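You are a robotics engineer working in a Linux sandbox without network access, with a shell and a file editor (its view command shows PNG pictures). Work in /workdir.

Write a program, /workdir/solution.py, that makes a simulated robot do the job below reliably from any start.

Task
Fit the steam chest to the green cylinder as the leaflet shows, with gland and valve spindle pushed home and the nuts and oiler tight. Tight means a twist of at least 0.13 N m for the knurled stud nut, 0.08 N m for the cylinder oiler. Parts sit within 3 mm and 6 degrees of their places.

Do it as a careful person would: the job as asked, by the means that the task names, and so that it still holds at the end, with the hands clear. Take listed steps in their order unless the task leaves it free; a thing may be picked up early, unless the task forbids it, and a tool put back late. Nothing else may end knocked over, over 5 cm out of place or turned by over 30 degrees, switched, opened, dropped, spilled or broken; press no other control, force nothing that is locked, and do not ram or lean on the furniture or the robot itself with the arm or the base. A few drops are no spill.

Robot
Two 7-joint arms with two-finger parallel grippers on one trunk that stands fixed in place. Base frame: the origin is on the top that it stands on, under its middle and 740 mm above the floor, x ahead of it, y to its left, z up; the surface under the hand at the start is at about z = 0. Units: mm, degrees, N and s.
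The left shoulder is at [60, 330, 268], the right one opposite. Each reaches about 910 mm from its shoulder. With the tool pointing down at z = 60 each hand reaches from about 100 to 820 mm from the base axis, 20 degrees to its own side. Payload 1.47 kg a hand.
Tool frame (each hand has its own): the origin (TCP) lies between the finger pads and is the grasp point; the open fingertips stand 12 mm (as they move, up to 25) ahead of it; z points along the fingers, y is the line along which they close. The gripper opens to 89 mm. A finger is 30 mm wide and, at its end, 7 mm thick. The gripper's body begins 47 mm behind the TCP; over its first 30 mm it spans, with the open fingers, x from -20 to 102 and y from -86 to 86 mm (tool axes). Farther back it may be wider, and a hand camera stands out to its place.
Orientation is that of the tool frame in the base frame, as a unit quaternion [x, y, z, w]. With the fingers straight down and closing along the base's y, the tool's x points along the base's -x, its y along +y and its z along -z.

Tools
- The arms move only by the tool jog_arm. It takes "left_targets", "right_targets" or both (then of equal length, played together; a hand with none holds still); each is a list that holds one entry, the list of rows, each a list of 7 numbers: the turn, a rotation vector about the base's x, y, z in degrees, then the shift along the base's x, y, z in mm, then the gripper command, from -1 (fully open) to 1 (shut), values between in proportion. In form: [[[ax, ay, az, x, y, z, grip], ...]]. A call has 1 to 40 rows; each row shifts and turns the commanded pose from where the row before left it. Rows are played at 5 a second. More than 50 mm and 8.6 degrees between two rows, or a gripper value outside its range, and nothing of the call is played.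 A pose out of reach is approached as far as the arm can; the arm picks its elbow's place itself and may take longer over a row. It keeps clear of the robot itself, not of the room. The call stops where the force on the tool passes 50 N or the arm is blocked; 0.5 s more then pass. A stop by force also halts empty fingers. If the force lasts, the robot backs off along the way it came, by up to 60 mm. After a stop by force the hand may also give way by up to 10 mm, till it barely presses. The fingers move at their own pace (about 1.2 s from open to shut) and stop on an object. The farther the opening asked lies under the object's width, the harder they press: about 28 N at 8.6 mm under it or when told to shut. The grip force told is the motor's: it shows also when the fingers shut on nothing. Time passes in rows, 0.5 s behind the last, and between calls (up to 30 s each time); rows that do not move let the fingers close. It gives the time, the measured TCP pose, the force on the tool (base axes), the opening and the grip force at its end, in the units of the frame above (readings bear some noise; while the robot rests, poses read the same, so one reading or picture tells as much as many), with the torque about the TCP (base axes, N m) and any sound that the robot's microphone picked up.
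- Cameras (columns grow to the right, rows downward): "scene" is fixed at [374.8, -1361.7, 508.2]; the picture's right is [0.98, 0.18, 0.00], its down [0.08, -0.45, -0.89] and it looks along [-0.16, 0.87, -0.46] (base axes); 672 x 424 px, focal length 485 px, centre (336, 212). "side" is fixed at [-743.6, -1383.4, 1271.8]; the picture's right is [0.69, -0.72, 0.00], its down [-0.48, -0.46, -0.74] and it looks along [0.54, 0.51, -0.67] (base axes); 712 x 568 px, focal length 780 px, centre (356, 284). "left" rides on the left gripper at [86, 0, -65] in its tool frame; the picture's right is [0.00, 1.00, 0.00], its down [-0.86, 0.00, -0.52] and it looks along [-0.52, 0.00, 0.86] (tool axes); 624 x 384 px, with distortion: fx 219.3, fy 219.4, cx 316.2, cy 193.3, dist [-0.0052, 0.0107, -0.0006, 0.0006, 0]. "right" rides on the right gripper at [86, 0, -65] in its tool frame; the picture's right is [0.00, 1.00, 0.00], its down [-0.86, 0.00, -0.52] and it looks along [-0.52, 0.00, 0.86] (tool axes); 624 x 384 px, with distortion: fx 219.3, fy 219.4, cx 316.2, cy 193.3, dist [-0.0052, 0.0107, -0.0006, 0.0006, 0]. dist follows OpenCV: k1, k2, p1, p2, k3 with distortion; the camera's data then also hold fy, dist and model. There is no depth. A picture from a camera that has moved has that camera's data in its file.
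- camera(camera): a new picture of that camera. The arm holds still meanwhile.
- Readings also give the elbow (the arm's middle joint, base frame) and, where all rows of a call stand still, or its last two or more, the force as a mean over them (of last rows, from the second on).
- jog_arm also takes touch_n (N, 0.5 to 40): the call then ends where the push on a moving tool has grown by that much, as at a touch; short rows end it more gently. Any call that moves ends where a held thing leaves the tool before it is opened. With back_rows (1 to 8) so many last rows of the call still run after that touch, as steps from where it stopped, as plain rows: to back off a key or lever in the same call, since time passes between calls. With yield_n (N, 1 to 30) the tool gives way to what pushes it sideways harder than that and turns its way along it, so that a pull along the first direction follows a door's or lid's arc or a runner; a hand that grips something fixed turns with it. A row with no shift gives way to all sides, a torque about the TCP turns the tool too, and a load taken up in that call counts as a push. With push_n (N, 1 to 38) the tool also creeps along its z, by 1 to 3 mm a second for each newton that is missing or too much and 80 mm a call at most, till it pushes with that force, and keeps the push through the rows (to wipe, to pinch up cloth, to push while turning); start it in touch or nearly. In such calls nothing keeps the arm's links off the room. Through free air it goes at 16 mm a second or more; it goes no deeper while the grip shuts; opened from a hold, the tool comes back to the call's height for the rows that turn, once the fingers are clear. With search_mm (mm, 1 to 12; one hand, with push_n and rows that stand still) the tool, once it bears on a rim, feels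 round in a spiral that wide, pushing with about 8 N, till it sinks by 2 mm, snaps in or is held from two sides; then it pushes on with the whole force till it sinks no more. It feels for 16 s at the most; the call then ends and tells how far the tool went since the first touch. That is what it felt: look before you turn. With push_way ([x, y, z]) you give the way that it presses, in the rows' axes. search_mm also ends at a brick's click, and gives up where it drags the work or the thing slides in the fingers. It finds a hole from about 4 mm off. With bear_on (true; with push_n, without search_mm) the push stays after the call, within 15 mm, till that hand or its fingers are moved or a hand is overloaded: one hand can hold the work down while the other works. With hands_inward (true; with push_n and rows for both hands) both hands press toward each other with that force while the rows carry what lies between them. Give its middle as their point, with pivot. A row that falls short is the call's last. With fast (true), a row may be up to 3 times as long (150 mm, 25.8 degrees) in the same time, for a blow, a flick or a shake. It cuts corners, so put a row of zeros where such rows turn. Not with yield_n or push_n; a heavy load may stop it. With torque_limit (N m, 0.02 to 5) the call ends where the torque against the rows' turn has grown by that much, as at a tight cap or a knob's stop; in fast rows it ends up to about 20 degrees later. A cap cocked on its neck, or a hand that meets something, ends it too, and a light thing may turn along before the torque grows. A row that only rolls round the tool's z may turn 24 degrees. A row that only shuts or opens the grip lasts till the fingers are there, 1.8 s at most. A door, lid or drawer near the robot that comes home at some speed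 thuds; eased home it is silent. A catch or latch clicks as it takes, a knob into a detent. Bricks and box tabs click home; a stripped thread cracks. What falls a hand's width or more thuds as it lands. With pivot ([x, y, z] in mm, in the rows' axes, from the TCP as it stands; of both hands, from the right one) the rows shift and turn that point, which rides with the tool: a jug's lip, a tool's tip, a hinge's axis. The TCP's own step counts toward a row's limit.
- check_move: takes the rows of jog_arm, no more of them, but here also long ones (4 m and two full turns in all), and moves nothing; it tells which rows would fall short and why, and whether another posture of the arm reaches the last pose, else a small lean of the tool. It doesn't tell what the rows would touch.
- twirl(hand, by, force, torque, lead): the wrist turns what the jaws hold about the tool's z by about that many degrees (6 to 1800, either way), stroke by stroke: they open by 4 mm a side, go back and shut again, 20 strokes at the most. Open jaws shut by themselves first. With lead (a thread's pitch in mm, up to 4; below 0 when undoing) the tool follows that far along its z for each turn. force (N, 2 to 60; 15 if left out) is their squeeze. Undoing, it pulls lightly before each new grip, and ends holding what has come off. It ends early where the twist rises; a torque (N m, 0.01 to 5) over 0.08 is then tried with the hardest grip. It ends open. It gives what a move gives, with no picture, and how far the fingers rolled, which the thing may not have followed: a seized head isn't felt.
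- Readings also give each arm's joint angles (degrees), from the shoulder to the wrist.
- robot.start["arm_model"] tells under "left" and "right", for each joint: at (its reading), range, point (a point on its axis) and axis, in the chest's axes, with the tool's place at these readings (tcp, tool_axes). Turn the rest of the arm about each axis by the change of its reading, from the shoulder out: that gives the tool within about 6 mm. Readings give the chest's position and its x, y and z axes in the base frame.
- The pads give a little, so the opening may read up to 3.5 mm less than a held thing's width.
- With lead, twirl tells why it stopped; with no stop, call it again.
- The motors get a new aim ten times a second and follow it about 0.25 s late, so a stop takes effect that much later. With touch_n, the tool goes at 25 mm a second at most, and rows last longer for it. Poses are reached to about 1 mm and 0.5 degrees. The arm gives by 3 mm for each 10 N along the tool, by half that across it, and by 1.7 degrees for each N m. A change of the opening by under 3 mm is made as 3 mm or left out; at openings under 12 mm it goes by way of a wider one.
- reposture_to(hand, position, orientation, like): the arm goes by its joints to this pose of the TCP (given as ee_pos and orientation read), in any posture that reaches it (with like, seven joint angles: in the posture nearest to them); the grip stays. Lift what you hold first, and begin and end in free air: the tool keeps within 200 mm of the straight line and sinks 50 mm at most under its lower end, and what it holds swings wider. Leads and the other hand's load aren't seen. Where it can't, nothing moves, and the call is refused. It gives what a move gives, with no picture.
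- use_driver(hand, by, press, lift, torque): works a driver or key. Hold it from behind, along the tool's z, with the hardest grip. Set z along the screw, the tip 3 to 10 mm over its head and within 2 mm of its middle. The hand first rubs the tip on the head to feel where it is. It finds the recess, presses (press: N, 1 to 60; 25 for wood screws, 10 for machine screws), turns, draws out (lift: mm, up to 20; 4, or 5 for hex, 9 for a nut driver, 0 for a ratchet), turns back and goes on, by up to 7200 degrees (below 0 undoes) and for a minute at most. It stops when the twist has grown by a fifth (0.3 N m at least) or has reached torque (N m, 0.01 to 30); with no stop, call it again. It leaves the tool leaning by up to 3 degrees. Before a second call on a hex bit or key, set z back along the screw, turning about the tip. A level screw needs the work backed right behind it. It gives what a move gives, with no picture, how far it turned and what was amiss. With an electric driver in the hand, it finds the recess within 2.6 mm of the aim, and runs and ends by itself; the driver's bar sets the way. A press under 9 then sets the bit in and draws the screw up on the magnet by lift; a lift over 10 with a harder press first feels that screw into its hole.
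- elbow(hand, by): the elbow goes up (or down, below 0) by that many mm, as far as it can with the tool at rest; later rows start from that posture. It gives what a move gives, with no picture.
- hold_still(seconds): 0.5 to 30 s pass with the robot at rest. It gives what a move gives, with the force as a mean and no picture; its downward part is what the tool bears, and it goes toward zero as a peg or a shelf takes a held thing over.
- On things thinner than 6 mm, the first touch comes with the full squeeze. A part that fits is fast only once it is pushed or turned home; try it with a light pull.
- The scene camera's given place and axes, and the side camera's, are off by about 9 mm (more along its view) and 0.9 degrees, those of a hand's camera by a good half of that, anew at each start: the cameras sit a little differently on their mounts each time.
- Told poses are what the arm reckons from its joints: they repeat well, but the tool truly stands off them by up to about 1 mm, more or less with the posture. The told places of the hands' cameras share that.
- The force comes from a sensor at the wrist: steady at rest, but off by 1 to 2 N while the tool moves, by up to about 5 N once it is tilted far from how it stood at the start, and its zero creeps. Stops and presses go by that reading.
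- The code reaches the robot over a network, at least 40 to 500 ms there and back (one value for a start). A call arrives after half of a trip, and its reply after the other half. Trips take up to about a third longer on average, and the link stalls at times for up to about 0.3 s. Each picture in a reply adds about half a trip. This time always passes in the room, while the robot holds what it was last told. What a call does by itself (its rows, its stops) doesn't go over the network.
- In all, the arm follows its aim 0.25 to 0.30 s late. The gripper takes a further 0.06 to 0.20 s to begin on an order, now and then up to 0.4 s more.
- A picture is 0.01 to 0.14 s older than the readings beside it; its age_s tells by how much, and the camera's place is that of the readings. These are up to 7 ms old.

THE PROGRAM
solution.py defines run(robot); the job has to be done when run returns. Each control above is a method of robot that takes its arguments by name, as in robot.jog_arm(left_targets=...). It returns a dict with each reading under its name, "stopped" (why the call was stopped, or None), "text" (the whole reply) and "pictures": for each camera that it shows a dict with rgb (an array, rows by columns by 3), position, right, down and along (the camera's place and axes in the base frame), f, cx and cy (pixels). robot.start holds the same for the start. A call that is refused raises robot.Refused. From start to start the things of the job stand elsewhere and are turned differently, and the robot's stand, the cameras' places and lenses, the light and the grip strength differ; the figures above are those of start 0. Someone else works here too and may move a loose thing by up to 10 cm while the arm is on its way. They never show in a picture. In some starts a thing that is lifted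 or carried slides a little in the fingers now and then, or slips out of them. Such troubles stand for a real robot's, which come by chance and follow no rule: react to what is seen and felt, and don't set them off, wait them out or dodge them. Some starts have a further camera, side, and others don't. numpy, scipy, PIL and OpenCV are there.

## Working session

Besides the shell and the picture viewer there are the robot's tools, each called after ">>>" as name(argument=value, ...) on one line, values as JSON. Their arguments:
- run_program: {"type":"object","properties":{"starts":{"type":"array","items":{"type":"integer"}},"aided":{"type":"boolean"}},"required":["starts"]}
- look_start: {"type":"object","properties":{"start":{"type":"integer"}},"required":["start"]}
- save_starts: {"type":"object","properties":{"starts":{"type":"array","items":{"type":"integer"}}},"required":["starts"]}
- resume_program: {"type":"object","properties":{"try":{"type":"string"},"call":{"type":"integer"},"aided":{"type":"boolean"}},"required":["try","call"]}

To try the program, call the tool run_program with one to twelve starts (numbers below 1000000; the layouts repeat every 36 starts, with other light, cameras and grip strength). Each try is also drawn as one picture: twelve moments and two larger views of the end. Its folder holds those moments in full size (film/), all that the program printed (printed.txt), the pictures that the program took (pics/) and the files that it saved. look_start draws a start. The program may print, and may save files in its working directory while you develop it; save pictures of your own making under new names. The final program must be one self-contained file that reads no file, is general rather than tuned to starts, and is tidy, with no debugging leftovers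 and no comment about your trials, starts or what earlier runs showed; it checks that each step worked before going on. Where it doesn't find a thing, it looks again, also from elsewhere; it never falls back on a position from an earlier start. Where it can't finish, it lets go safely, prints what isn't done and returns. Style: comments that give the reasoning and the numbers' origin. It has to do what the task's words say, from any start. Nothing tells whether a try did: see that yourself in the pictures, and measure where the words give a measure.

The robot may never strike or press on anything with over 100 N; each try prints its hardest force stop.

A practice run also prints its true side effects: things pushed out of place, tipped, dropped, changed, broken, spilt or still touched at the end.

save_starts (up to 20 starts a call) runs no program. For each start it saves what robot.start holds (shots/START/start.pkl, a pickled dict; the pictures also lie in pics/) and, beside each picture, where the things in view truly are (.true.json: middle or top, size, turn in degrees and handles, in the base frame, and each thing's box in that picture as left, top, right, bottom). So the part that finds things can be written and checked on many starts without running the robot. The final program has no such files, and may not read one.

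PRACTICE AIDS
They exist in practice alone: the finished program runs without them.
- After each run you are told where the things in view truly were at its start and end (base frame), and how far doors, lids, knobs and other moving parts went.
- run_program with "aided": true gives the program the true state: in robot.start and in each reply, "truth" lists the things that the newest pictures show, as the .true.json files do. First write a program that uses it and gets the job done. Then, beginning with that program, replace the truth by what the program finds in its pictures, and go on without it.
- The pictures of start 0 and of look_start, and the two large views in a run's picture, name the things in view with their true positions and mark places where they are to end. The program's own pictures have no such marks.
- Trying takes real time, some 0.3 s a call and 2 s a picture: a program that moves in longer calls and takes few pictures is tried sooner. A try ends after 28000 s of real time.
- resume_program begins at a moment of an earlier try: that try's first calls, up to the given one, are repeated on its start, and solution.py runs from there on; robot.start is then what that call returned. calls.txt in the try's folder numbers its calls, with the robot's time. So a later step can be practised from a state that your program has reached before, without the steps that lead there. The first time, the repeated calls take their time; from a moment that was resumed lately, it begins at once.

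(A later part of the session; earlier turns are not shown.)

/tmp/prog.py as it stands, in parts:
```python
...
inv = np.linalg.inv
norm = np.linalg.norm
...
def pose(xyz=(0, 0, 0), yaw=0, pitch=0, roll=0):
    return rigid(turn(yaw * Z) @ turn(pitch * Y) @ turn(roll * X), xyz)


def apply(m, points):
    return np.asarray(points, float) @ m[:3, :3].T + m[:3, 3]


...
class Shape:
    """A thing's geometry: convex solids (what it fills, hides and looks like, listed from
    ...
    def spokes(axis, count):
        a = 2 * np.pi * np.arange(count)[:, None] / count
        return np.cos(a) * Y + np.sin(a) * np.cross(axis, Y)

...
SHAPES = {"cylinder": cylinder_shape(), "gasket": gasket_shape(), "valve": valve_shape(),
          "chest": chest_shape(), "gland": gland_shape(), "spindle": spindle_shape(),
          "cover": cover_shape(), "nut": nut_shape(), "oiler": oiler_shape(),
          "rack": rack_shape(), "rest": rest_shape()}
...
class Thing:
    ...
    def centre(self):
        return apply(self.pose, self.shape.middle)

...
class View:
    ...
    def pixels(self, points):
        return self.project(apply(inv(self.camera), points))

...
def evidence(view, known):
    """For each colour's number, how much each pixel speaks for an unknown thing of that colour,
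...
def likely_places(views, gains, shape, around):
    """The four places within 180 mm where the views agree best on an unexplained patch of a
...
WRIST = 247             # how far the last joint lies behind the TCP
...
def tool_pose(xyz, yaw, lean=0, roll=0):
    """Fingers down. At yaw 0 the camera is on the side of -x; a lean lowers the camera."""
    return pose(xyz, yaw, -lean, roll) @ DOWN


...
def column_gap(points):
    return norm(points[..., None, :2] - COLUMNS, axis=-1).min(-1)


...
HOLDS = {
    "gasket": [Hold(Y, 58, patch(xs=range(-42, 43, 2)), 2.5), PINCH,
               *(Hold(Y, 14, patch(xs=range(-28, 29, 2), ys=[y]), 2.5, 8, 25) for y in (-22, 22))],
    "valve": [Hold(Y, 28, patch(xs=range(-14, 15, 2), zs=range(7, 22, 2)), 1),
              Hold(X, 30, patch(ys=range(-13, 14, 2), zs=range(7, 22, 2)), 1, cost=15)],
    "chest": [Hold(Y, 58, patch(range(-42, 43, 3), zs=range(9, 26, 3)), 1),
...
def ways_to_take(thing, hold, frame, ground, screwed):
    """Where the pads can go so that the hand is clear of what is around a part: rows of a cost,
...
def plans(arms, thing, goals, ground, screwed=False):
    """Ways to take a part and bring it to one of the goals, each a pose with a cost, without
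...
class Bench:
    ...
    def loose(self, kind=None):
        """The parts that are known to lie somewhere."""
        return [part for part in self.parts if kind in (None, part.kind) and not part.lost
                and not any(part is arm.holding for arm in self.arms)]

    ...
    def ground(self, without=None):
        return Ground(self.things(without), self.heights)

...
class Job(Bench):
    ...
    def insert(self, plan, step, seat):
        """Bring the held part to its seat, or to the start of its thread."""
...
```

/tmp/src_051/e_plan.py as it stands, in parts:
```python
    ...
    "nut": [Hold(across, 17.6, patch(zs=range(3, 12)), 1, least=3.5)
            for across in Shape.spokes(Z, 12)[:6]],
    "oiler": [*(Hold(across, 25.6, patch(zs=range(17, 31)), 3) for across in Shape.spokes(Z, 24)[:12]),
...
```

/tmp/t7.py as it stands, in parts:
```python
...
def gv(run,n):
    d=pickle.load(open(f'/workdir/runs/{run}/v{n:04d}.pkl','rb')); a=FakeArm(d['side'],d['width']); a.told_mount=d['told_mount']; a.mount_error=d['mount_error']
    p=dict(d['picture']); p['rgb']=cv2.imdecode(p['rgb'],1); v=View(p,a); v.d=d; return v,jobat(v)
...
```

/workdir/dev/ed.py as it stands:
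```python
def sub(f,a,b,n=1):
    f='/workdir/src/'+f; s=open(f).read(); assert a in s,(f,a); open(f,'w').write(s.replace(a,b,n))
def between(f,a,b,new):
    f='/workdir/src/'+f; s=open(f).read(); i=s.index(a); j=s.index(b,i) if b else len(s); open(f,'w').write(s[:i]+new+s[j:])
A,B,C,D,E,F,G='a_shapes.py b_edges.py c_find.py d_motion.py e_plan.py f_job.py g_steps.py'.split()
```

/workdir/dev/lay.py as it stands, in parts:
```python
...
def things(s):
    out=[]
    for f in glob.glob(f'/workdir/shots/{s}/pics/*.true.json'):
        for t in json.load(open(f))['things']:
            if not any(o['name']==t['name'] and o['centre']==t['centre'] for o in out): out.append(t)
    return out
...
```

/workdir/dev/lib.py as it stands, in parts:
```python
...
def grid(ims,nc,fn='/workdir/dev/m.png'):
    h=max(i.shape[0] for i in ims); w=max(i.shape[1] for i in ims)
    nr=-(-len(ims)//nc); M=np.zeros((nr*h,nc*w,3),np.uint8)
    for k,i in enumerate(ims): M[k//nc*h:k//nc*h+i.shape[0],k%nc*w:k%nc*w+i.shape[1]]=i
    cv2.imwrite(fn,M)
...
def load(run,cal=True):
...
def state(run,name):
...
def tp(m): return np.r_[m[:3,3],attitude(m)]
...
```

View /workdir/dev/m.png

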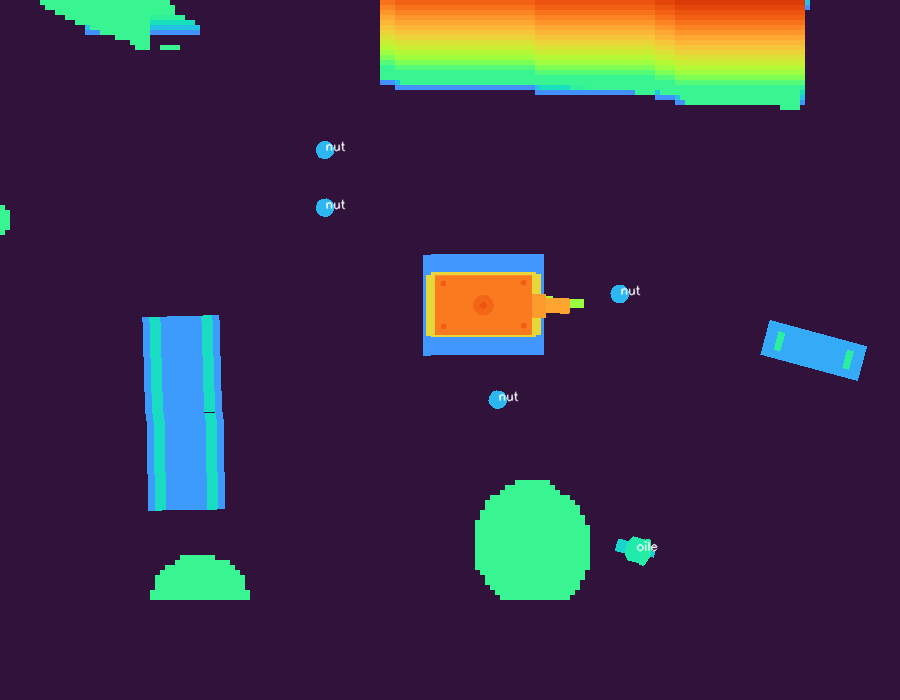

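```bash
cd /workdir/dev; cat > /tmp/a2.py <<'E'
import sys; sys.path.insert(0,'/workdir/dev')
from lib import *
job=state('053_start22','s08')
nut=min(job.loose('nut'),key=lambda p:norm(p.centre-job.cylinder.centre)); g=job.ground(nut)
for a in job.arms: a.parked=True
print('plans as is')
goals=[(pose((380,-420,0),y),0) for y in range(0,360,45)]
seen=set()
for pl in plans(job.arms,nut,goals,g):
    t=nut.pose@pl.grip; k=(pl.arm.side,tuple(tp(t).round()))
    if k in seen: continue
    seen.add(k); w=apply(t,-WRIST*Z); print(pl.arm.side,tp(t),pl.opening,'wrist',w,'colgap',column_gap(w[None])[0].round())
print('fine')
h=HOLDS['nut'][0]
for lean in range(-60,41,5):
    row=''
    for yaw in range(0,360,10):
        start=tool_pose(nut.centre,yaw,lean); frame=inv(nut.pose)@start
        ways=ways_to_take(nut,h,frame,g,False)
        w=apply(start,-WRIST*Z); c=column_gap(w[None])[0]
        row+='  . ' if not len(ways) else '%4d'%c
    print('%3d'%lean,row)
print('   ',''.join('%4d'%y for y in range(0,360,10)))
E
python /tmp/a2.py; grep -h "44[14-9] check" ../runs/053_start22/log.txt | cut -c1-400
```

```text
plans as is
right [ 194.34 -290.47   28.3   125.    -55.      0.  ] 25.6 wrist [  78.29 -124.73  169.97] colgap 206.0
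left [ 194.34 -290.47   28.3   125.    -55.      0.  ] 25.6 wrist [  78.29 -124.73  169.97] colgap 206.0
fine
-60   .   .   .   .   .   .   .   .   .   .  263 242 219 195  .   .   .   .   .   .   .   .   .   .   .   .  206  .   .   .   .   .   .   .   .   . 
-55   .   .   .   .   .   .   .   .   .   .  253 232 210 186  .   .   .   .   .   .   .   .   .   .   .   .  197  .   .   .   .   .   .   .   .   . 
-50   .   .   .   .   .   .   .   .   .   .  242 222 200 177  .   .   .   .   .   .   .   .   .   .   .   .  187  .   .   .   .   .   .   .   .   . 
-45   .   .   .   .   .   .   .   .   .   .   .  211 190 167  .   .   .   .   .   .   .   .   .   .   .   .  177  .   .   .   .   .   .   .   .   . 
-40   .   .   .   .   .   .   .   .   .   .   .  200 179 157 135  .   .   .   .   .   .   .   .   .   .  145  .   .   .   .   .   .   .   .   .   . 
-35   .   .   .   .   .   .   .   .   .   .   .  188 169 148 126  .   .   .   .   .   .   .   .   .   .  136  .   .   .   .   .   .   .   .   .   . 
-30   .   .   .   .   .   .   .   .   .   .   .  177 159 140 119  .   .   .   .   .   .   .   .   .   .  128  .   .   .   .   .   .   .   .   .   . 
-25   .   .   .   .   .   .   .   .   .   .   .   .  150 133  .   .   .   .   .   .   .   .   .   .   .   .   .   .   .   .   .   .   .   .   .   . 
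-20   .   .   .   .   .   .   .   .   .   .   .   .  143  .   .   .   .   .   .   .   .   .   .   .   .   .   .   .   .   .   .   .   .   .   .   . 
-15   .   .   .   .   .   .   .   .   .   .   .   .  138 127  .   .   .   .   .   .   .   .   .   .   .   .   .   .   .   .   .   .   .   .   .   . 
-10   .   .   .   .   .   .   .   .   .   .   .   .  136  .   .   .   .   .   .   .   .   .   .   .   .   .   .   .   .   .   .   .   .   .   .   . 
 -5   .   .   .   .   .  161  .   .   .   .   .   .  138  .   .   .   .   .   .   .   .   .   .   .   .   .   .   .   .   .   .  154 157  .   .   . 
  0   .   .   .   .   .  143 143  .   .   .   .   .  143  .   .   .   .   .   .   .   .   .   .   .   .   .   .   .   .   .  143 143 143 143  .   . 
  5   .   .   .   .   .  126  .   .   .   .   .   .   .   .   .   .   .   .   .   .   .   .   .   .   .   .   .   .   .   .  138 134 131 128  .   . 
 10   .   .   .   .   .   .   .   .   .   .   .   .   .   .   .   .   .   .   .   .   .   .   .   .   .   .   .   .   .   .  136 129 122 115  .   . 
 15   .   .   .   .   .   .   .   .   .   .   .   .   .   .   .   .   .   .   .   .   .   .   .   .   .   .   .   .   .   .  138 127 116  .   .   . 
 20   .   .   .   .   .   .   .   .   .   .   .   .   .   .   .   .   .   .   .   .   .   .   .   .   .   .   .   .   .   .  143 128 114  .   .   . 
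 25   .   .   .   .   .   .   .  123  .   .   .   .   .   .   .   .   .   .   .   .   .   .   .   .   .   .   .   .   .  166 150 133 115  .   .   . 
 30   .   .   .   .   .   .   .  128  .   .   .   .   .   .   .   .   .   .   .   .   .   .   .   .   .   .   .   .   .  177 159 140 119  .   .   . 
 35   .   .   .   .   .   .   .  136  .   .   .   .   .   .   .   .   .   .   .   .   .   .   .   .   .   .   .   .   .  188 169 148 126  .   .   . 
 40   .   .   .   .   .   .   .  145  .   .   .   .   .   .   .   .   .   .   .   .   .   .   .   .   .   .   .   .   .  200 179 157 135  .   .   . 
       0  10  20  30  40  50  60  70  80  90 100 110 120 130 140 150 160 170 180 190 200 210 220 230 240 250 260 270 280 290 300 310 320 330 340 350
441 check right 12 right hand would fall short: row 10, 11, 12 (row 10: the arm would meet the robot's body; short by 61.0 mm and 0.0 degrees; no clear posture reaches the last pose from he
444 check left 21 left hand would fall short: row 19, 20, 21 (row 19: the arm would meet the other arm; short by 88.0 mm and 0.0 degrees; no clear posture reaches the last pose from here)
445 check right 15 right hand would fall short: row 14, 15 (row 14: the arm would meet the robot's body; short by 58.0 mm and 0.0 degrees; no clear posture reaches the last pose from here; 
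446 check right 13 right hand would fall short: row 13 (row 13: the arm would meet the robot's body; short by 61.0 mm and 0.0 degrees; no clear posture reaches the last pose from here; it d
447 check left 20 left hand would fall short: row 20 (row 20: the arm would meet the robot's body; short by 45.0 mm and 0.0 degrees; no clear posture reaches the last pose from here; it do
448 check left 18 left hand would fall short: row 18 (row 18: the arm would meet the robot's body; short by 45.0 mm and 0.0 degrees; no clear posture reaches the last pose from here; it do
449 check left 26 left hand would fall short: row 26 (row 26: the arm would meet the robot's body; short by 45.0 mm and 0.0 degrees; no clear posture reaches the last pose from here; it do
```

```bash
cd /workdir/dev; cp -r ../src /tmp/src_053; python - <<'E'
from ed import *
sub(E,'''            for across in Shape.spokes(Z, 12)[:6]],''','''            for across in Shape.spokes(Z, 36)[:18]],''')
E
(time python q9.py $(seq 0 17)) > /tmp/q_a.txt 2>&1 & (time python q9.py $(seq 18 35)) > /tmp/q_b.txt 2>&1; wait; cat /tmp/q_a.txt /tmp/q_b.txt; cat lay.py
```

```text
0 no cylinder
1 (12) nut r20/20 r0/0 [14s]; oile r0/0 r-55/31 r0/0
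2 (12) nut x142:SHOVE FAIL; nut x432:r20/20 r0/0 [20s]; oile r30/-56 r0/0
3 no cylinder
4 (12) valv r36/36w; glan r36/36 r0/0 [6s]; oile r-43/-43w r30/-56 r0/0
5 (12) oile r30/-56 r0/0
6 (12) spin r19~/20; oile x58:r-43/-43 r30/-56 r0/0
7 (12) valv l-30/-30w; glan xxr-20/-20 r0/0; spin r19~/20; nut r0/0 r0/0 [17s]; oile r0/0 r30/-56 r0/0
8 (12) spin r19~/20; oile r-55/31 r0/0
9 (12) glan r10/10 r0/0; spin r15~/20g; nut l0/0 l0/0 [10s]; oile r30/-56 r0/0
10 (12) oile r30/-56 r0/0
11 (12) nut l0/0 l0/0 [17s]; nut x1142:SHOVE xxFAIL [7s]; oile r-55/31 r0/0
12 no cylinder
13 (12) glan x4:r-20/-20 r0/0; spin r19~/20; nut r30/30 r0/0 [9s]; oile r0/0 r-55/31 r0/0
14 (12) spin r19~/20; nut x744:r10/10 r0/0 [18s]; oile r30/-56 r0/0
15 no cylinder
16 (12) gask l-20/-20w; spin xr8~/10g; oile r-55/31 r0/0
17 (12) valv r-55/-55 r0/0; nut r20/20 r0/0 [12s]; oile r-55/31 r0/0

real	5m15.119s
user	5m8.169s
sys	0m3.971s
18 (12) gask x4:l-20/-20w; spin r19~/20; oile l0/0 r-55/31 r0/0
19 (12) spin r19~/20; nut x432:r10/10 r0/0 [19s]; oile r0/0w r30/-56 r0/0
20 (12) spin r19~/20; oile r30/-56 r0/0
21 (12) spin x8:r0~/0; nut x288:r-20/-20 r0/0 [14s]; nut r25/25 r0/0 [8s]; oile r30/-56 r0/0
22 (12) gask r0/0w; nut r-55/-55 r0/0 [8s]; oile r36/-50 r0/0
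23 (12) glan r0/0 r0/0; nut xxr30/30 r0/0 [8s]; oile l-55/31 l0/0
24 no cylinder
25 no cylinder
26 (12) gask x4:l20/20; nut l20/20 l0/0 [15s]; oile r30/-56 r0/0
27 (12) glan r20/20 r0/0; nut r-43/-43 r0/0 [10s]; nut r20/20 r0/0 [10s]; oile r-55/31 r0/0
28 (12) nut x768:r-20/-20 r0/0 [18s]; nut r25/25 r0/0 [10s]; oile r30/-56 r0/0
29 (12) gask l-20/-20w; glan l0/0 r0/0; spin r19~/20; nut r30/30 r0/0 [6s]; oile r-55/31 r0/0
30 no cylinder
31 (12) oile r0/0 r30/-56 r0/0
32 (12) gask l-20/-20w; valv l36/36w; glan xr0/0; spin r9~/10g; nut l20/20 l0/0 [23s]; oile r30/-56 r0/0
33 (12) gask x4:l-20/-20w; oile r-55/31g r0/0
34 no cylinder
35 (12) nut r25/25 r0/0 [16s]; nut r-30/-30 r0/0 [15s]; oile x38:r25/25w r30/-56 r0/0

real	6m4.055s
user	5m56.330s
sys	0m4.438s
import json,pickle,glob,numpy as np
def things(s):
    out=[]
    for f in glob.glob(f'/workdir/shots/{s}/pics/*.true.json'):
        for t in json.load(open(f))['things']:
            if not any(o['name']==t['name'] and o['centre']==t['centre'] for o in out): out.append(t)
    return out
if __name__=='__main__':
  for s in range(36):
    T=things(s); st=pickle.load(open(f'/workdir/shots/{s}/start.pkl','rb'))
    print('==',s,list(st['pictures']),'L',st['left_ee_pos'],'R',st['right_ee_pos'],'scene',st['pictures']['scene']['position'], st['pictures']['left']['rgb'].shape, st['pictures']['left']['f'])
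    print('   '+'; '.join(f"{t['name'].split()[-1]} {t['centre'][0]:.0f},{t['centre'][1]:.0f} y{t['yaw']:.0f}"+(f" t{t['tilt']}" if t['tilt'] else '') for t in sorted(T,key=lambda t:t['name'])))
```

```bash
cd /workdir; sed -n '/DROP oiler/,$p' runs/053_start11/log.txt | grep "=====\|SETBACK\|# " | grep -v assembly | cut -c1-200 | head -30; echo; sed -n '/DROP cover/,$p' runs/053_start16/log.txt | grep "=====\|SETBACK\|# " | grep -v assembly | cut -c1-200 | head -50
```

```text
   # DROP oiler 27 [ 299.53 -139.79  156.2   -97.29   -0.25   -0.07]
   # SETBACK dropped on purpose
===== 8 the oiler cpu 219 real 1214
   # make_out oiler (array([ 332.83, -199.5 ,   34.  ,   70.7 ,  -28.62,  161.62]), array([0.89, 0.59, 0.  ]), True)
   # make_out oiler (array([ 332.84, -199.71,   33.33,   84.24,  -23.27,  156.7 ]), array([0.77, 0.47, 0.  ]), True)
   # shove oiler [ 364.59 -167.12   31.    120.     20.      0.  ] [-0.5  -0.87  0.  ]
   # shove oiler [ 281.89 -273.23   31.    120.     20.      0.  ] [0.87 0.5  0.  ]
   # shove oiler [ 332.63 -234.36   27.26   60.      0.      0.  ] [0.87 0.5  0.  ]
   # shove oiler [ 419.53 -146.43   27.26   90.      0.      0.  ] [-0. -1.  0.]
   # shove oiler [ 419.53 -280.33   27.26   60.      0.      0.  ] [0. 1. 0.]
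   # shove oiler [ 419.53 -145.27   27.26   90.      0.      0.  ] [-0. -1.  0.]
   # SETBACK there is no grip from which the oiler can be fitted
===== 8 the oiler cpu 231 real 1306
   # make_out oiler (array([ 326.55, -195.71,   33.43,   77.45,   31.32, -169.69]), array([0.81, 0.65, 0.  ]), True)
   # make_out oiler (array([ 326.19, -195.31,   33.3 ,  -47.68,  -10.99,  148.98]), array([0.77, 0.81, 0.  ]), True)
   # shove oiler [ 287.76 -211.38   31.    120.     20.      0.  ] [ 1. -0. -0.]
   # shove oiler [ 362.44 -238.22   27.26   60.      0.      0.  ] [0.5  0.87 0.  ]
   # shove oiler [ 412.77 -114.86   27.26   90.      0.      0.  ] [-0. -1.  0.]
   # shove oiler [ 412.77 -253.14   27.26   60.      0.      0.  ] [0. 1. 0.]
   # shove oiler [ 412.77 -115.16   27.26   90.      0.      0.  ] [-0. -1.  0.]
   # shove oiler [ 412.77 -252.84   27.26   60.      0.      0.  ] [0. 1. 0.]
   # SETBACK there is no grip from which the oiler can be fitted
===== 8 the oiler cpu 244 real 1402
   # make_out oiler (array([ 453.28, -169.4 ,   32.91, -104.74,  -26.44,  158.21]), array([0.88, 0.75, 0.  ]), True)
   # shove oiler [ 462.77 -143.49   27.26   90.      0.      0.  ] [-0.5  -0.87  0.  ]
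   # shove oiler [ 447.01 -233.06   27.26   60.      0.      0.  ] [-1.  0.  0.]
   # shove oiler [ 313.43 -252.7    27.26   60.      0.      0.  ] [0.87 0.5  0.  ]
   # shove oiler [ 381.52 -236.01   27.26   60.      0.      0.  ] [0.5  0.87 0.  ]
   # shove oiler [ 432.37 -113.16   27.26   90.      0.      0.  ] [-0. -1.  0.]
   # shove oiler [ 432.37 -248.66   27.26   60.      0.      0.  ] [0. 1. 0.]

   # DROP cover 12 [295.13  59.25 163.4  -90.16  -0.08   0.08]
   # SETBACK dropped on purpose
===== 7 the cover cpu 144 real 792
   # make_out cover (array([412.72, 121.02,  23.04,  13.92,  -0.06, -89.16]), array([0.55, 0.36, 0.  ]), True)
   # make_out cover (array([411.74, 121.22,  28.69,  13.83,  -0.02, -89.95]), array([0.92, 0.53, 0.  ]), True)
   # shove cover [432.44  92.32  27.26  60.     0.     0.  ] [-0.5   0.87  0.  ]
   # shove cover [448.99 187.68  27.26  30.     0.     0.  ] [-1.  0.  0.]
   # shove cover [252.79 151.88  27.26   0.     0.     0.  ] [0.87 0.5  0.  ]
   # shove cover [427.72 252.87  27.26  30.     0.     0.  ] [-0.87 -0.5   0.  ]
   # shove cover [253.8  152.47  27.26   0.     0.     0.  ] [0.87 0.5  0.  ]
   # shove cover [428.06 253.07  27.26  30.     0.     0.  ] [-0.87 -0.5   0.  ]
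   # SETBACK there is no grip from which the cover can be fitted
===== 7 the cover cpu 170 real 896
   # make_out cover (array([ 308.71,  181.82,   22.99, -149.88,   -0.07,  146.32]), array([0.92, 1.  , 0.  ]), True)
   # shove cover [244.58 152.81  27.44   0.     0.     0.  ] [0.87 0.5  0.  ]
   # shove cover [419.7  253.91  27.44  30.     0.     0.  ] [-0.87 -0.5   0.  ]
   # shove cover [419.7  253.91  27.44  30.     0.     0.  ] [-0.87 -0.5   0.  ]
   # shove cover [419.7  253.91  27.44  30.     0.     0.  ] [-0.87 -0.5   0.  ]
   # shove cover [419.7  253.91  27.44  30.     0.     0.  ] [-0.87 -0.5   0.  ]
   # shove cover [419.7  253.91  27.44  30.     0.     0.  ] [-0.87 -0.5   0.  ]
   # SETBACK there is no grip from which the cover can be fitted
===== 7 the cover cpu 193 real 973
   # make_out cover (array([371.62, 225.37,  24.52,  17.39,  20.  , 180.  ]), array([0.81, 0.93, 1.  ]), False)
   # grasp cover (array([0., 1., 0.]), 58)  [369.77 224.76  30.37  16.81  10.     0.  ] 0.0
   # make_out cover (array([338.88, 204.51,  48.  ,  89.88,  90.  ,   0.  ]), array([0.82, 0.63, 1.  ]), False)
   # SETBACK the cover could not be made out from close by
===== 7 the cover cpu 238 real 1107
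   # SETBACK the cover could not be made out from close by
```

```bash
cd /workdir/dev; cat > /tmp/a3.py <<'E'
import sys; sys.path.insert(0,'/workdir/dev')
from lib import *
import lay
for s in range(36):
    T=[x for x in map(from_truth,lay.things(s)) if x]
    src='shot'
    R=sorted(glob.glob(f'/workdir/runs/*_start{s}/s02_*.pkl'))
    if R:
        try:
            st=pickle.load(open(R[-1],'rb')); T=[Thing('cylinder',st['cyl'])]+[Thing(p[0],p[1]) for p in st['parts']]; src=R[-1].split('/')[3]
        except Exception as e: pass
    c=[t for t in T if t.kind=='cylinder']
    print(s,src,len(T),'cyl',c[0].pose[:2,3].round() if c else None, '; '.join(f"{t.kind[:4]} {t.centre[0]:.0f},{t.centre[1]:.0f} c{column_gap(t.centre[None])[0]:.0f} m{norm(t.centre[:2]):.0f}" for t in T if t.kind!='cylinder' and (column_gap(t.centre[None])[0]<150 or norm(t.centre[:2])<130)))
E
python /tmp/a3.py
```

```text
0 045_start0 13 cyl [ 296. -486.] glan 203,-333 c143 m390
1 044_start1 13 cyl [297. 117.] 
2 shot 13 cyl [ 296. -185.] ches 117,-194 c147 m227; nut 109,-398 c84 m413
3 050_start3 13 cyl [ 297. -385.] 
4 051_start4 13 cyl [ 296. -186.] spin 179,-352 c121 m395
5 045_start5 13 cyl [297.  16.] gask 208,309 c150 m372
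6 shot 13 cyl [296.  15.] oile 184,-403 c144 m443
7 shot 13 cyl [296.  15.] valv 108,22 c312 m110
8 045_start8 13 cyl [297.  16.] 
9 050_start9 13 cyl [296.  16.] nut 83,78 c253 m114; spin 117,-206 c137 m237
10 052_start10 13 cyl [ 296. -185.] 
11 053_start11 13 cyl [295. -85.] nut 149,-364 c96 m394
12 045_start12 13 cyl [ 245. -335.] 
13 045_start13 13 cyl [295. -84.] nut 181,-279 c132 m332; spin 201,-366 c145 m418
14 045_start14 13 cyl [297. -85.] 
15 045_start15 13 cyl [ 247. -335.] 
16 053_start16 13 cyl [295.  14.] 
17 045_start17 13 cyl [ 297. -184.] valv 177,-264 c135 m318
18 shot 13 cyl [246.  65.] ches 22,127 c207 m129
19 051_start19 13 cyl [294. -86.] spin 190,-352 c131 m400
20 045_start20 13 cyl [296.  16.] valv 100,30 c302 m104
21 053_start21 13 cyl [ 246. -135.] ches 117,48 c288 m127; nut 104,-187 c150 m214
22 053_start22 13 cyl [ 295. -285.] nut 199,-298 c142 m358; oile 54,-438 c108 m441
23 shot 13 cyl [296.  15.] valv 137,410 c111 m432; nut 107,-252 c91 m274
24 shot 12 cyl None nut 164,-430 c144 m460
25 shot 12 cyl None nut 189,-301 c132 m355
26 shot 13 cyl [296. 115.] 
27 051_start27 13 cyl [ 297. -185.] nut 120,-209 c135 m241; glan 116,-211 c132 m241; spin 149,-447 c147 m471
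28 shot 13 cyl [296. -85.] gask 111,190 c149 m220; nut 152,-218 c145 m266
29 shot 13 cyl [296.  15.] gask 207,301 c150 m365; nut 37,-190 c142 m194
30 shot 12 cyl None 
31 shot 13 cyl [ 296. -185.] spin 131,-453 c142 m472; cove 126,-209 c138 m244
32 shot 13 cyl [296.  15.] gask 202,330 c142 m387; ches 122,-19 c317 m123
33 shot 13 cyl [296.  15.] oile 122,-242 c108 m271
34 shot 12 cyl None valv 61,-113 c217 m128; nut 165,-404 c128 m436
35 shot 13 cyl [296.  15.] oile 162,-283 c112 m326; nut 70,-53 c277 m88; nut 87,11 c320 m88
```

```bash
cd /workdir; cat dev/mo.py; cat /tmp/t7.py; for s in 11 16 21 22; do echo == $s; grep -B12 "make_out spindle" runs/053_start$s/log.txt | grep "camera\|make_out\|DROP" | tr '\n' ' ' | cut -c1-600; echo; grep -A4 "DROP spindle" runs/053_start$s/log.txt | head -1;  grep "grasp spindle" runs/053_start$s/log.txt; done; cat src/b_edges.py
```

```text
import sys,re; sys.path.insert(0,'/tmp')
from t7 import *
cases=[]
for f in sorted(glob.glob('/workdir/runs/0*/log.txt')):
    run=f.split('/')[-2]; cams=[]; k=0
    for l in open(f):
        m=re.match(r'(\d+) camera',l)
        if m: cams.append(int(m[1]))
        if '# make_out' in l:
            kind=l.split()[2]
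            if kind=='spindle' and 'None' in l: continue
            cases.append((run,cams[-3:],kind,re.sub(r'array|\s+',' ',l.split(kind)[1])))
part=int(sys.argv[1])
for run,ns,kind,old in cases[part::2]:
    try: V=[gv(run,n) for n in ns]
    except Exception as e: print(run,'skip',repr(e)[:50]); continue
    j=V[-1][1]; V=[v for v,_ in V]
    around=apply(V[-1].tool,(-40,0,90))
    p=min([t for t in j.parts if t.kind==kind],key=lambda t:norm(t.centre-around)); p.lost=True
    t0=time.process_time(); f=make_out(V,kind,around,j.things())
    print(run,ns,kind,'%.0fs'%(time.process_time()-t0),'\n   old',old[:110],'\n   new',f and (ps(f.pose),np.round(f.detail,2)),flush=True)
import sys; sys.path.insert(0,'/workdir/dev')
from lib import *
def gv(run,n):
    d=pickle.load(open(f'/workdir/runs/{run}/v{n:04d}.pkl','rb')); a=FakeArm(d['side'],d['width']); a.told_mount=d['told_mount']; a.mount_error=d['mount_error']
    p=dict(d['picture']); p['rgb']=cv2.imdecode(p['rgb'],1); v=View(p,a); v.d=d; return v,jobat(v)
if __name__=='__main__':
  ims=[]
  for run,n in (('050_start3',229),('050_start3',232),('044_start1',206),('045_start12',165),('045_start0',236),('045_start41',196),('045_start8',169),('044_start41',254)):
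    v,j=gv(run,n); g=v.arm.holding or [t for t in j.parts if t.kind=='gland'][0]
    if not v.arm.holding:
        j.measure_assembly(v); row=[]
        for r in range(-30,30,6):
            g.pose=j.cylinder.pose@STEPS[3].seats[0]@pose(roll=r); x,y,z=j.cylinder.pose[:3,:3].T
            v.scan(g,lattice((x,3,.5),(y,1,.5)),[ORIGIN],j.things()); fit_edges([v],{g:[.7,.7,.7,3,1,1]},j.things(),reaches=(2,1.5)); row.append((v.support(g,j.things()),g.pose))
        print(run,n,np.array([r[0] for r in row])); g.pose=max(row,key=lambda r:r[0])[1]
    c=v.pixels(g.centre).astype(int); box=np.clip(np.r_[c-35,c+35],0,np.r_[v.size,v.size]); ims.append(overlay(v,[g],k=5,box=box,others=j.things(),txt=run+str(n)))
  grid(ims,4)
== 11
   # DROP spindle 2 [ 309.97 -338.85   56.55  -72.88    0.11   -0.1 ] 248 camera right 251 camera right 254 camera right    # make_out spindle None 257 camera right 260 camera right 263 camera right    # make_out spindle None 

   # DROP spindle 2 [ 309.97 -338.85   56.55  -72.88    0.11   -0.1 ]
   # grasp spindle (array([0., 1., 0.]), 15)  [ 239.49 -430.21   36.6   111.71   20.      0.  ] 0.0
   # grasp spindle (array([0., 1., 0.]), 15)  [ 323.82 -376.65   26.83  112.06    0.     -0.  ] 0.0
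== 16
256 camera right 259 camera right 262 camera right    # make_out spindle None 265 camera right 268 camera right 271 camera right    # make_out spindle None 

   # DROP spindle 7 [ 291.46 -133.36  145.64  -88.94    0.38   20.03]
   # grasp spindle (array([ 0.  , -0.77,  0.64]), 15)  [ 122.76 -236.55   40.91  -80.82    7.64  -40.43] 0.0
   # grasp spindle (array([0., 1., 0.]), 15)  [ 262.31 -208.19   26.83  -83.66    0.      0.  ] 0.0
== 21
246 camera right 249 camera right 252 camera right    # make_out spindle None 255 camera right 258 camera right 261 camera right    # make_out spindle None 283 camera right 286 camera right 289 camera right    # make_out spindle None 292 camera right 295 camera right 298 camera right    # make_out spindle None 320 camera right 323 camera right 326 camera right    # make_out spindle None 329 camera right 332 camera right 335 camera right    # make_out spindle (array([ 441.71, -127.48,   22.44,  -88.92,    0.  ,    0.  ]), array([0.4 , 0.81, 1.  ]), True) 351 camera right 354 camera right 357 ca

   # DROP spindle 11 [ 245.6  -153.77  171.76  -90.65    0.12   -0.03]
   # grasp spindle (array([0., 1., 0.]), 15)  [ 241.65 -457.77   35.66  114.49   20.      0.  ] 0.0
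== 22
243 camera right 246 camera right 249 camera right    # make_out spindle None 252 camera right 255 camera right 258 camera right    # make_out spindle None 

   # DROP spindle 10 [ 319.83 -304.92  160.19  -90.08    0.19   -0.01]
   # grasp spindle (array([0., 1., 0.]), 15)  [ 231.   -680.99   34.72   74.86   20.      0.  ] 0.0
   # grasp spindle (array([0., 1., 0.]), 15)  [ 369.68 -380.53   26.83 -168.34    0.      0.  ] 0.0


# ------------------------------------------------------------------------------------------
# Pictures, and poses from their edges
# ------------------------------------------------------------------------------------------
def camera_pose(picture):
    axes = np.array([picture["right"], picture["down"], picture["along"]], float).T
    return rigid(Rotation.from_matrix(axes).as_matrix(), picture["position"])


def ramp(values, zero, one):
    return np.clip((values - zero) / (one - zero), 0, 1)


class View:
    """A picture from a hand's camera. The arm's current correction of the camera's mount is
    applied whenever the view is used, so earlier views gain from a later calibration."""

    def __init__(self, picture, arm):
        self.arm, self.rgb = arm, picture["rgb"]
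        self.told = camera_pose(picture)
        self.tool = self.told @ inv(arm.told_mount)
        self.hand = Thing("hand", self.tool, hand_shape(round(arm.width), False))
        self.focal = np.array([picture["f"], picture.get("fy", picture["f"])], float)
        self.middle = np.array([picture["cx"], picture["cy"]], float)
        self.distortion = np.array(picture.get("dist", np.zeros(5)), float)
        self.size = np.array(self.rgb.shape[1::-1])

    @property
    def camera(self):
        return self.told @ self.arm.mount_error

    def project(self, points):
        """Pixels of points that are given in the camera's frame."""
        depth = np.maximum(points[..., 2], 1.0)
        x, y = np.clip(points[..., 0] / depth, -3, 3), np.clip(points[..., 1] / depth, -3, 3)
        k1, k2, p1, p2, k3 = self.distortion[:5]
        r = np.minimum(x * x + y * y, 3.5)      # the lens model holds to the picture's corner
        radial = 1 + r * (k1 + r * (k2 + r * k3))
        return np.stack([x * radial + 2 * p1 * x * y + p2 * (r + 2 * x * x),
                         y * radial + 2 * p2 * x * y + p1 * (r + 2 * y * y)],
                        -1) * self.focal + self.middle

    def pixels(self, points):
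        return self.project(apply(inv(self.camera), points))

    def inside(self, pixels, border=3):
        return ((pixels >= border) & (pixels < self.size - 1 - border)).all(-1)

    def rays(self, pixels):
        (fx, fy), (cx, cy) = self.focal, self.middle
        flat = cv2.undistortPoints(np.array(pixels, float).reshape(-1, 1, 2), np.array(
            [[fx, 0, cx], [0, fy, cy], [0, 0, 1]]), self.distortion)[:, 0]
        return np.c_[flat, np.ones(len(flat))] @ self.camera[:3, :3].T

    def on_level(self, pixel, z):
        ray, eye = self.rays(pixel)[0], self.camera[:3, 3]
        return eye + ray * (z - eye[2]) / min(ray[2], -1e-3)

    def channels(self):
        """Brightness and two colour differences. Colour counts more, since shadows and
        highlights make edges in brightness that are no edges of a part."""
        r, g, b = cv2.split(cv2.GaussianBlur(self.rgb.astype(np.float32), (0, 0), 0.6))
        return [(r + g + b) / 3, 1.2 * (r - b), 2 * g - r - b]

    def grain(self):
        """Each pixel's edge as a complex number: twice the angle of its normal, and a size
        that levels off at 1 for a clear edge."""
        smooth = [cv2.GaussianBlur(c, (0, 0), 0.8) for c in self.channels]
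        slopes = [cv2.Sobel(c, -1, 1, 0) / 8 + 1j * cv2.Sobel(c, -1, 0, 1) / 8 for c in smooth]
        energy = sum(np.abs(s) ** 2 for s in slopes)
        return sum(s * s for s in slopes) / (energy + 4 * np.sqrt(energy) + 4)

    def colours(self):
        """How much each pixel looks like each material, from 0 to 1. Colours are taken as
        ratios, and against the blue mat's, which cancels the light and the camera's cast."""
        r, g, b = cv2.split(np.log(cv2.GaussianBlur(self.rgb.astype(np.float32), (0, 0), 0.7) + 4))
        features = np.dstack([r - b, 2 * g - r - b, (r + g + b) / 3])
        samples = features[::3, ::3].reshape(-1, 3)
        blue = samples[(samples[:, 0] < -0.12) & (samples[:, 1] < 0.2)]
        if len(blue) > 0.05 * len(samples):
            mat = np.median(blue, 0)
            for _ in range(3):
                mat = np.median(samples[norm((samples - mat) * (1, 1, 0.2), axis=1) < 0.15], 0)
            self.arm.mat_colour = mat
        warmth, greenness, light = np.moveaxis(features - self.arm.mat_colour, -1, 0)
        hue = greenness / np.maximum(warmth, 0.2)
        green = ramp(greenness - 0.6 * warmth, 0.06, 0.18)
        warm = ramp(warmth, 0.3, 0.5) * (1 - green)
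        brown = warm * ramp(hue, 0.32, 0.2) * ramp(hue, -0.16, -0.06)
        return {"mat": ramp(np.hypot(warmth, 1.5 * greenness), 0.2, 0.1),
                "green": green,
                "steel": ramp(warmth, 0.08, 0.17) * ramp(light, -0.25, 0.1) * (1 - warm - green),
                "brass": np.maximum(warm * ramp(hue, 0.14, 0.26),
                                    ramp(light, 0.6, 0.9) * ramp(warmth, 0.35, 0.55)),
                "copper": warm * ramp(hue, -0.02, -0.1),
                "bronze": brown * ramp(warmth, 0.5, 0.8),
                "wood": brown}

    def paint(self, thing, canvas, corner=(0, 0), ink=None):
        """Draw a thing on a canvas whose first pixel is the picture's pixel at corner: in the
        given ink, or else each solid in the number of its colour."""
        world = apply(thing.pose, thing.shape.corners)
        pixels = (16 * (self.pixels(world) - corner)).astype(np.int32)
        parts = [(world[rows, 2].max().round(), i) for i, rows in enumerate(thing.shape.spans)]
        for _, i in sorted(parts):
            number = COLOURS.index(thing.shape.solids[i][0]) + 1 if ink is None else ink
            cv2.fillConvexPoly(canvas, cv2.convexHull(pixels[thing.shape.spans[i]]), number,
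                               shift=4)

    def unhidden(self, others=()):
        """The pixels that neither the hand nor one of the other things covers."""
        canvas = np.zeros(self.rgb.shape[:2], np.uint8)
        self.paint(self.hand, canvas, ink=1)
        canvas = cv2.dilate(canvas, np.ones((13, 9)))   # so near, 1 mm of error is 4 pixels
        for thing in others:
            if apply(inv(self.camera), thing.centre)[2] > 0:
                self.paint(thing, canvas, ink=1)
        return canvas == 0

    def shows(self, points, others=()):
        """Which points are in the picture, and behind neither the hand nor another thing."""
        shows = self.inside(self.pixels(points))
        for other, grow in [(self.hand, 1.0)] + [(other, 0.3) for other in others]:
            back = inv(other.pose)
            shows &= ~other.shape.hides(apply(back, self.camera[:3, 3]), apply(back, points), grow)
        return shows

    def visible_edges(self, thing, others=(), riders=()):
        """Points and directions, in the thing's frame, of those of its edges that show, and
        of those of any things that ride on it."""
        eye = apply(inv(thing.pose), self.camera[:3, 3])
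        points, ways = thing.shape.outline(eye)
        shows = ~thing.shape.hides(eye, points, -0.3) & self.shows(
            apply(thing.pose, points), [other for other in others if other is not thing])
        points, ways = points[shows], ways[shows]
        for rider in riders:
            relative, more = inv(thing.pose) @ rider.pose, self.visible_edges(rider, others)
            points = np.vstack([points, apply(relative, more[0])])
            ways = np.vstack([ways, more[1] @ relative[:3, :3].T])
        return points, ways

    def sample(self, colour, points):
        """How much the picture looks like a colour at those of the points that lie in it."""
        pixels = self.pixels(points)
        column, row = pixels[self.inside(pixels)].round().astype(int).T
        return self.colours[colour][row, column]

    def pixels_and_normals(self, at, points, ways):
        pixels = self.pixels(apply(at, points))
        along = unit(self.pixels(apply(at, points + 0.1 * ways)) - pixels)
        return pixels, along[:, ::-1] * (1, -1)

    def edges_near(self, pixels, normals, reach):
        """The offset of the clearest edge within reach along each normal, or NaN."""
        step = 0.25
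        offsets = np.arange(-reach - 0.5, reach + 0.6, step)
        probe = pixels[:, None] + offsets[:, None] * normals[:, None]
        values = np.stack([map_coordinates(c, (probe[..., 1], probe[..., 0]), order=3,
                                           mode="nearest", prefilter=False)
                           for c in self.channels], -1)
        slope, offsets = norm(values[:, 4:] - values[:, :-4], axis=2), offsets[2:-2]
        before, here, after = slope[:, :-2], slope[:, 1:-1], slope[:, 2:]
        peaks = (here >= before) & (here > after) & (here > 4)
        best = (peaks * here * np.exp(-(offsets[1:-1] / reach) ** 2)).argmax(1)
        i = np.arange(len(pixels))
        a, b, c = before[i, best], here[i, best], after[i, best]
        summit = offsets[best + 1] + step * 0.5 * (a - c) / np.minimum(a - 2 * b + c, -1e-6)
        return np.where(peaks[i, best], summit, np.nan)

    def support(self, thing, others=(), riders=()):
        """The share of a thing's visible edges that the picture bears out within a pixel."""
        points, ways = self.visible_edges(thing, others, riders)
        if len(points) < 8:
            return 0.0
        pixels, normals = self.pixels_and_normals(thing.pose, points, ways)
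        column, row = pixels.round().astype(int).T
        aligned = (self.grain[row, column] * (normals @ (1, -1j)) ** 2).real > 0.15
        return float(np.mean(aligned & (np.abs(self.edges_near(pixels, normals, 2)) < 1)))

    def scan(self, thing, shifts, turns, others=(), riders=()):
        """Try every shift with every turn (about the thing's middle, in the base's axes) and
        move the thing, with its riders, to where their edges lie best on the picture's."""
        points, ways = self.visible_edges(thing, others, riders)
        if len(points) < 8:
            return
        keep = np.linspace(0, len(points) - 1, min(len(points), 160)).astype(int)
        points, ways, shifts = points[keep], ways[keep], np.array(shifts, float)
        to_camera, centre, best = inv(self.camera), thing.centre, (-np.inf, None)
        for degrees in turns:
            at = rigid(turn(degrees), centre) @ pose(-centre) @ thing.pose
            normals = self.pixels_and_normals(at, points, ways)[1]
            pixels = self.project(apply(to_camera @ at, points)
                                  + (shifts @ to_camera[:3, :3].T)[:, None])
            column, row = np.moveaxis(np.clip(pixels + 0.5, 0, self.size - 1).astype(int), -1, 0)
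            scores = (self.grain[row, column] * (normals @ (1, -1j)) ** 2).real.mean(1)
            if scores.max() > best[0]:
                best = scores.max(), moved(at, shifts[scores.argmax()])
        carry(thing, riders, best[1])


def carry(thing, riders, to):
    motion = to @ inv(thing.pose)
    for one in (thing, *riders):
        one.pose = motion @ one.pose


def lattice(*axes):
    """All sums of multiples of some directions; each is given as (direction, range, step)."""
    lines = [np.arange(-reach, reach + step / 2, step)[:, None] * way for way, reach, step in axes]
    return np.array([sum(parts) for parts in itertools.product(*lines)])


def fit_edges(views, spreads, others=(), reaches=(3, 2, 1.5), mount_spread=None):
    """Move things until their edges lie on the pictures' edges.

    spreads gives for each thing how far it is expected to be off: three shifts and three
    turns in its own axes, or a matrix whose columns are such motions. A fitted part moves
    with the cylinder as well. With mount_spread the camera's mount is corrected too."""
    things = list(spreads)
    starts = [thing.pose for thing in things]
    motions = [np.diag(s) if np.ndim(s) == 1 else np.array(s) for s in spreads.values()]
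    arm = views[0].arm
    if mount_spread is not None:
        starts.append(arm.mount_error)
        motions.append(np.diag(mount_spread))
    ends = np.cumsum([m.shape[1] for m in motions])
    everything = things + [o for o in others if o not in spreads]

    def place(x):
        steps = [motion @ part for motion, part in zip(motions, np.split(x, ends[:-1]))]
        poses = [start @ rigid(turn(step[3:]), step[:3]) for start, step in zip(starts, steps)]
        carried = np.eye(4)
        for thing, start, at in zip(things, starts, poses):
            if thing.kind == "cylinder":
                carried = at @ inv(start)
            thing.pose = at if thing.step is None else carried @ at
        if mount_spread is not None:
            arm.mount_error = poses[-1]

    def misses(x, matches):
        place(x)
        return np.concatenate([((view.pixels(apply(thing.pose, points)) - found) * normals).sum(1)
                               for view, thing, points, found, normals in matches])

    x = np.zeros(ends[-1])
    for reach in reaches:
        matches = []
        for view, thing in itertools.product(views, things):
            points, ways = view.visible_edges(thing, everything)
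            pixels, normals = view.pixels_and_normals(thing.pose, points, ways)
            offsets = view.edges_near(pixels, normals, reach)
            ok = np.isfinite(offsets)
            matches.append((view, thing, points[ok],
                            pixels[ok] + offsets[ok, None] * normals[ok], normals[ok]))
        miss = misses(x, matches)
        slopes = np.array([(misses(x + 0.01 * e, matches) - miss) / 0.01
                           for e in np.eye(len(x))]).T
        step = np.zeros(len(x))
        for scale in reach * np.array([0.6, 0.4, 0.3, 0.25, 0.25, 0.25]):
            # Neighbouring points share their errors, so each counts as if good to 0.7 pixels.
            weights = 1 / (1 + ((miss + slopes @ step) / scale) ** 2) / 0.7 ** 2
            step = -np.linalg.solve(slopes.T * weights @ slopes + np.eye(len(x)),
                                    slopes.T @ (weights * miss) + x)
        x += step
        place(x)


def match(view, part, shifts, turns, spread, others):
    """Search for a part about its pose and fit it; returns its support. The gland is gripped by
    two corners of its hexagon and may roll off them, so it is tried at every roll."""
    start, results = part.pose, []
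    for roll in sorted(range(-24, 31, 6), key=abs) if part.kind == "gland" else [0]:
        part.pose = start @ pose(roll=roll)
        view.scan(part, shifts, turns, others)
        fit_edges([view], {part: spread}, others, reaches=(2.5, 2, 1.5))
        results.append((view.support(part, others), part.pose))
    support, part.pose = max(results, key=lambda result: result[0])
    return support


def calibrate(views, anchor):
    """Correct the camera's mount from views of one thing that lies level on the bench, taken
    with the wrist turned different ways. Returns how well the views then agree with it."""
    arm, rows, seen = views[0].arm, [], []
    guess = anchor.pose
    for view in views:
        copy = anchor.at(guess)
        # The mount is off by up to 15 mm, and so was the camera that found the thing.
        view.scan(copy, lattice((X, 28, 2), (Y, 28, 2), (Z, 16, 4)), lattice((Z, 4, 4)))
        fit_edges([view], {copy: [3, 3, 3, 1, 1, 3]}, reaches=(4, 3, 2, 1.5))
        if view.support(copy) > 0.5:
            # It seems to lie off its true place by the mount's shift, turned with the camera.
            rows.append(np.c_[np.eye(3)[:, :2], -view.camera[:3, :3]])
            seen.append((view, copy))
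    if len(seen) < 3:
        return 0.0
    seeming = np.concatenate([copy.centre - anchor.centre * Z for _, copy in seen])
    x = np.linalg.lstsq(np.vstack(rows), seeming, rcond=0.02)[0]
    arm.mount_error = arm.mount_error @ pose(x[2:])
    anchor.pose = moved(anchor.pose, (*(x[:2] - anchor.centre[:2]), 0),
                        difference(anchor.pose, seen[0][1].pose)[1] * Z)
    views = [view for view, _ in seen]
    fit_edges(views, {anchor: [3, 3, 0, 0, 0, 2]}, reaches=(5, 4, 3, 2, 1.5, 1.5),
              mount_spread=[5, 5, 5, 1, 1, 1])
    return min(view.support(anchor) for view in views)
```

```bash
cd /workdir/dev; cat > /tmp/a4.py <<'E'
import sys; sys.path.insert(0,'/tmp')
from t7 import *
ims=[]
for run,ns in (('053_start11',(248,251,254)),('053_start16',(256,259,262)),('053_start21',(246,249,252)),('053_start22',(243,246,249))):
    V=[gv(run,n) for n in ns]; j=V[-1][1]; V=[v for v,_ in V]
    around=apply(V[-1].tool,(-40,0,90)); shape=SHAPES['spindle']
    gains=[evidence(v,j.things()) for v in V]
    pl=likely_places(V,gains,shape,around); print(run,'around',around,pl.tolist())
    for v in V:
        im=v.rgb[:,:,::-1].copy()
        for k,p in enumerate(pl): cv2.putText(im,str(k),tuple(v.pixels(p).astype(int).tolist()),0,.5,(0,0,255),1,16)
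        ims.append(im)
grid(ims,3)
E
python /tmp/a4.py
```

```text
053_start11 around [ 298.59 -302.04   15.11] [[118.58566654634376, -308.04018645133783, 46.0], [118.58566654634376, -314.04018645133783, 130.0], [184.58566654634376, -338.04018645133783, 100.0], [184.58566654634376, -290.04018645133783, 160.0]]
053_start16 around [289.7  -91.96  60.68] [[115.69964102018531, -271.95599306674063, 52.0], [109.69964102018531, -271.95599306674063, 130.0], [259.6996410201853, -73.95599306674063, 160.0], [205.6996410201853, -217.95599306674063, 160.0]]
053_start21 around [ 245.39 -113.74  120.86] [[83.38595751157109, -293.73850332515906, 58.0], [77.38595751157109, -293.73850332515906, 136.0], [119.38595751157109, -239.73850332515903, 100.0], [425.38595751157106, -95.73850332515903, 124.0]]
053_start22 around [ 320.52 -265.32  119.73] [[140.52135862241727, -181.31545042824422, 148.0], [500.52135862241727, -271.3154504282442, 124.0], [500.52135862241727, -361.3154504282442, 76.0], [464.52135862241727, -331.3154504282442, 160.0]]
```

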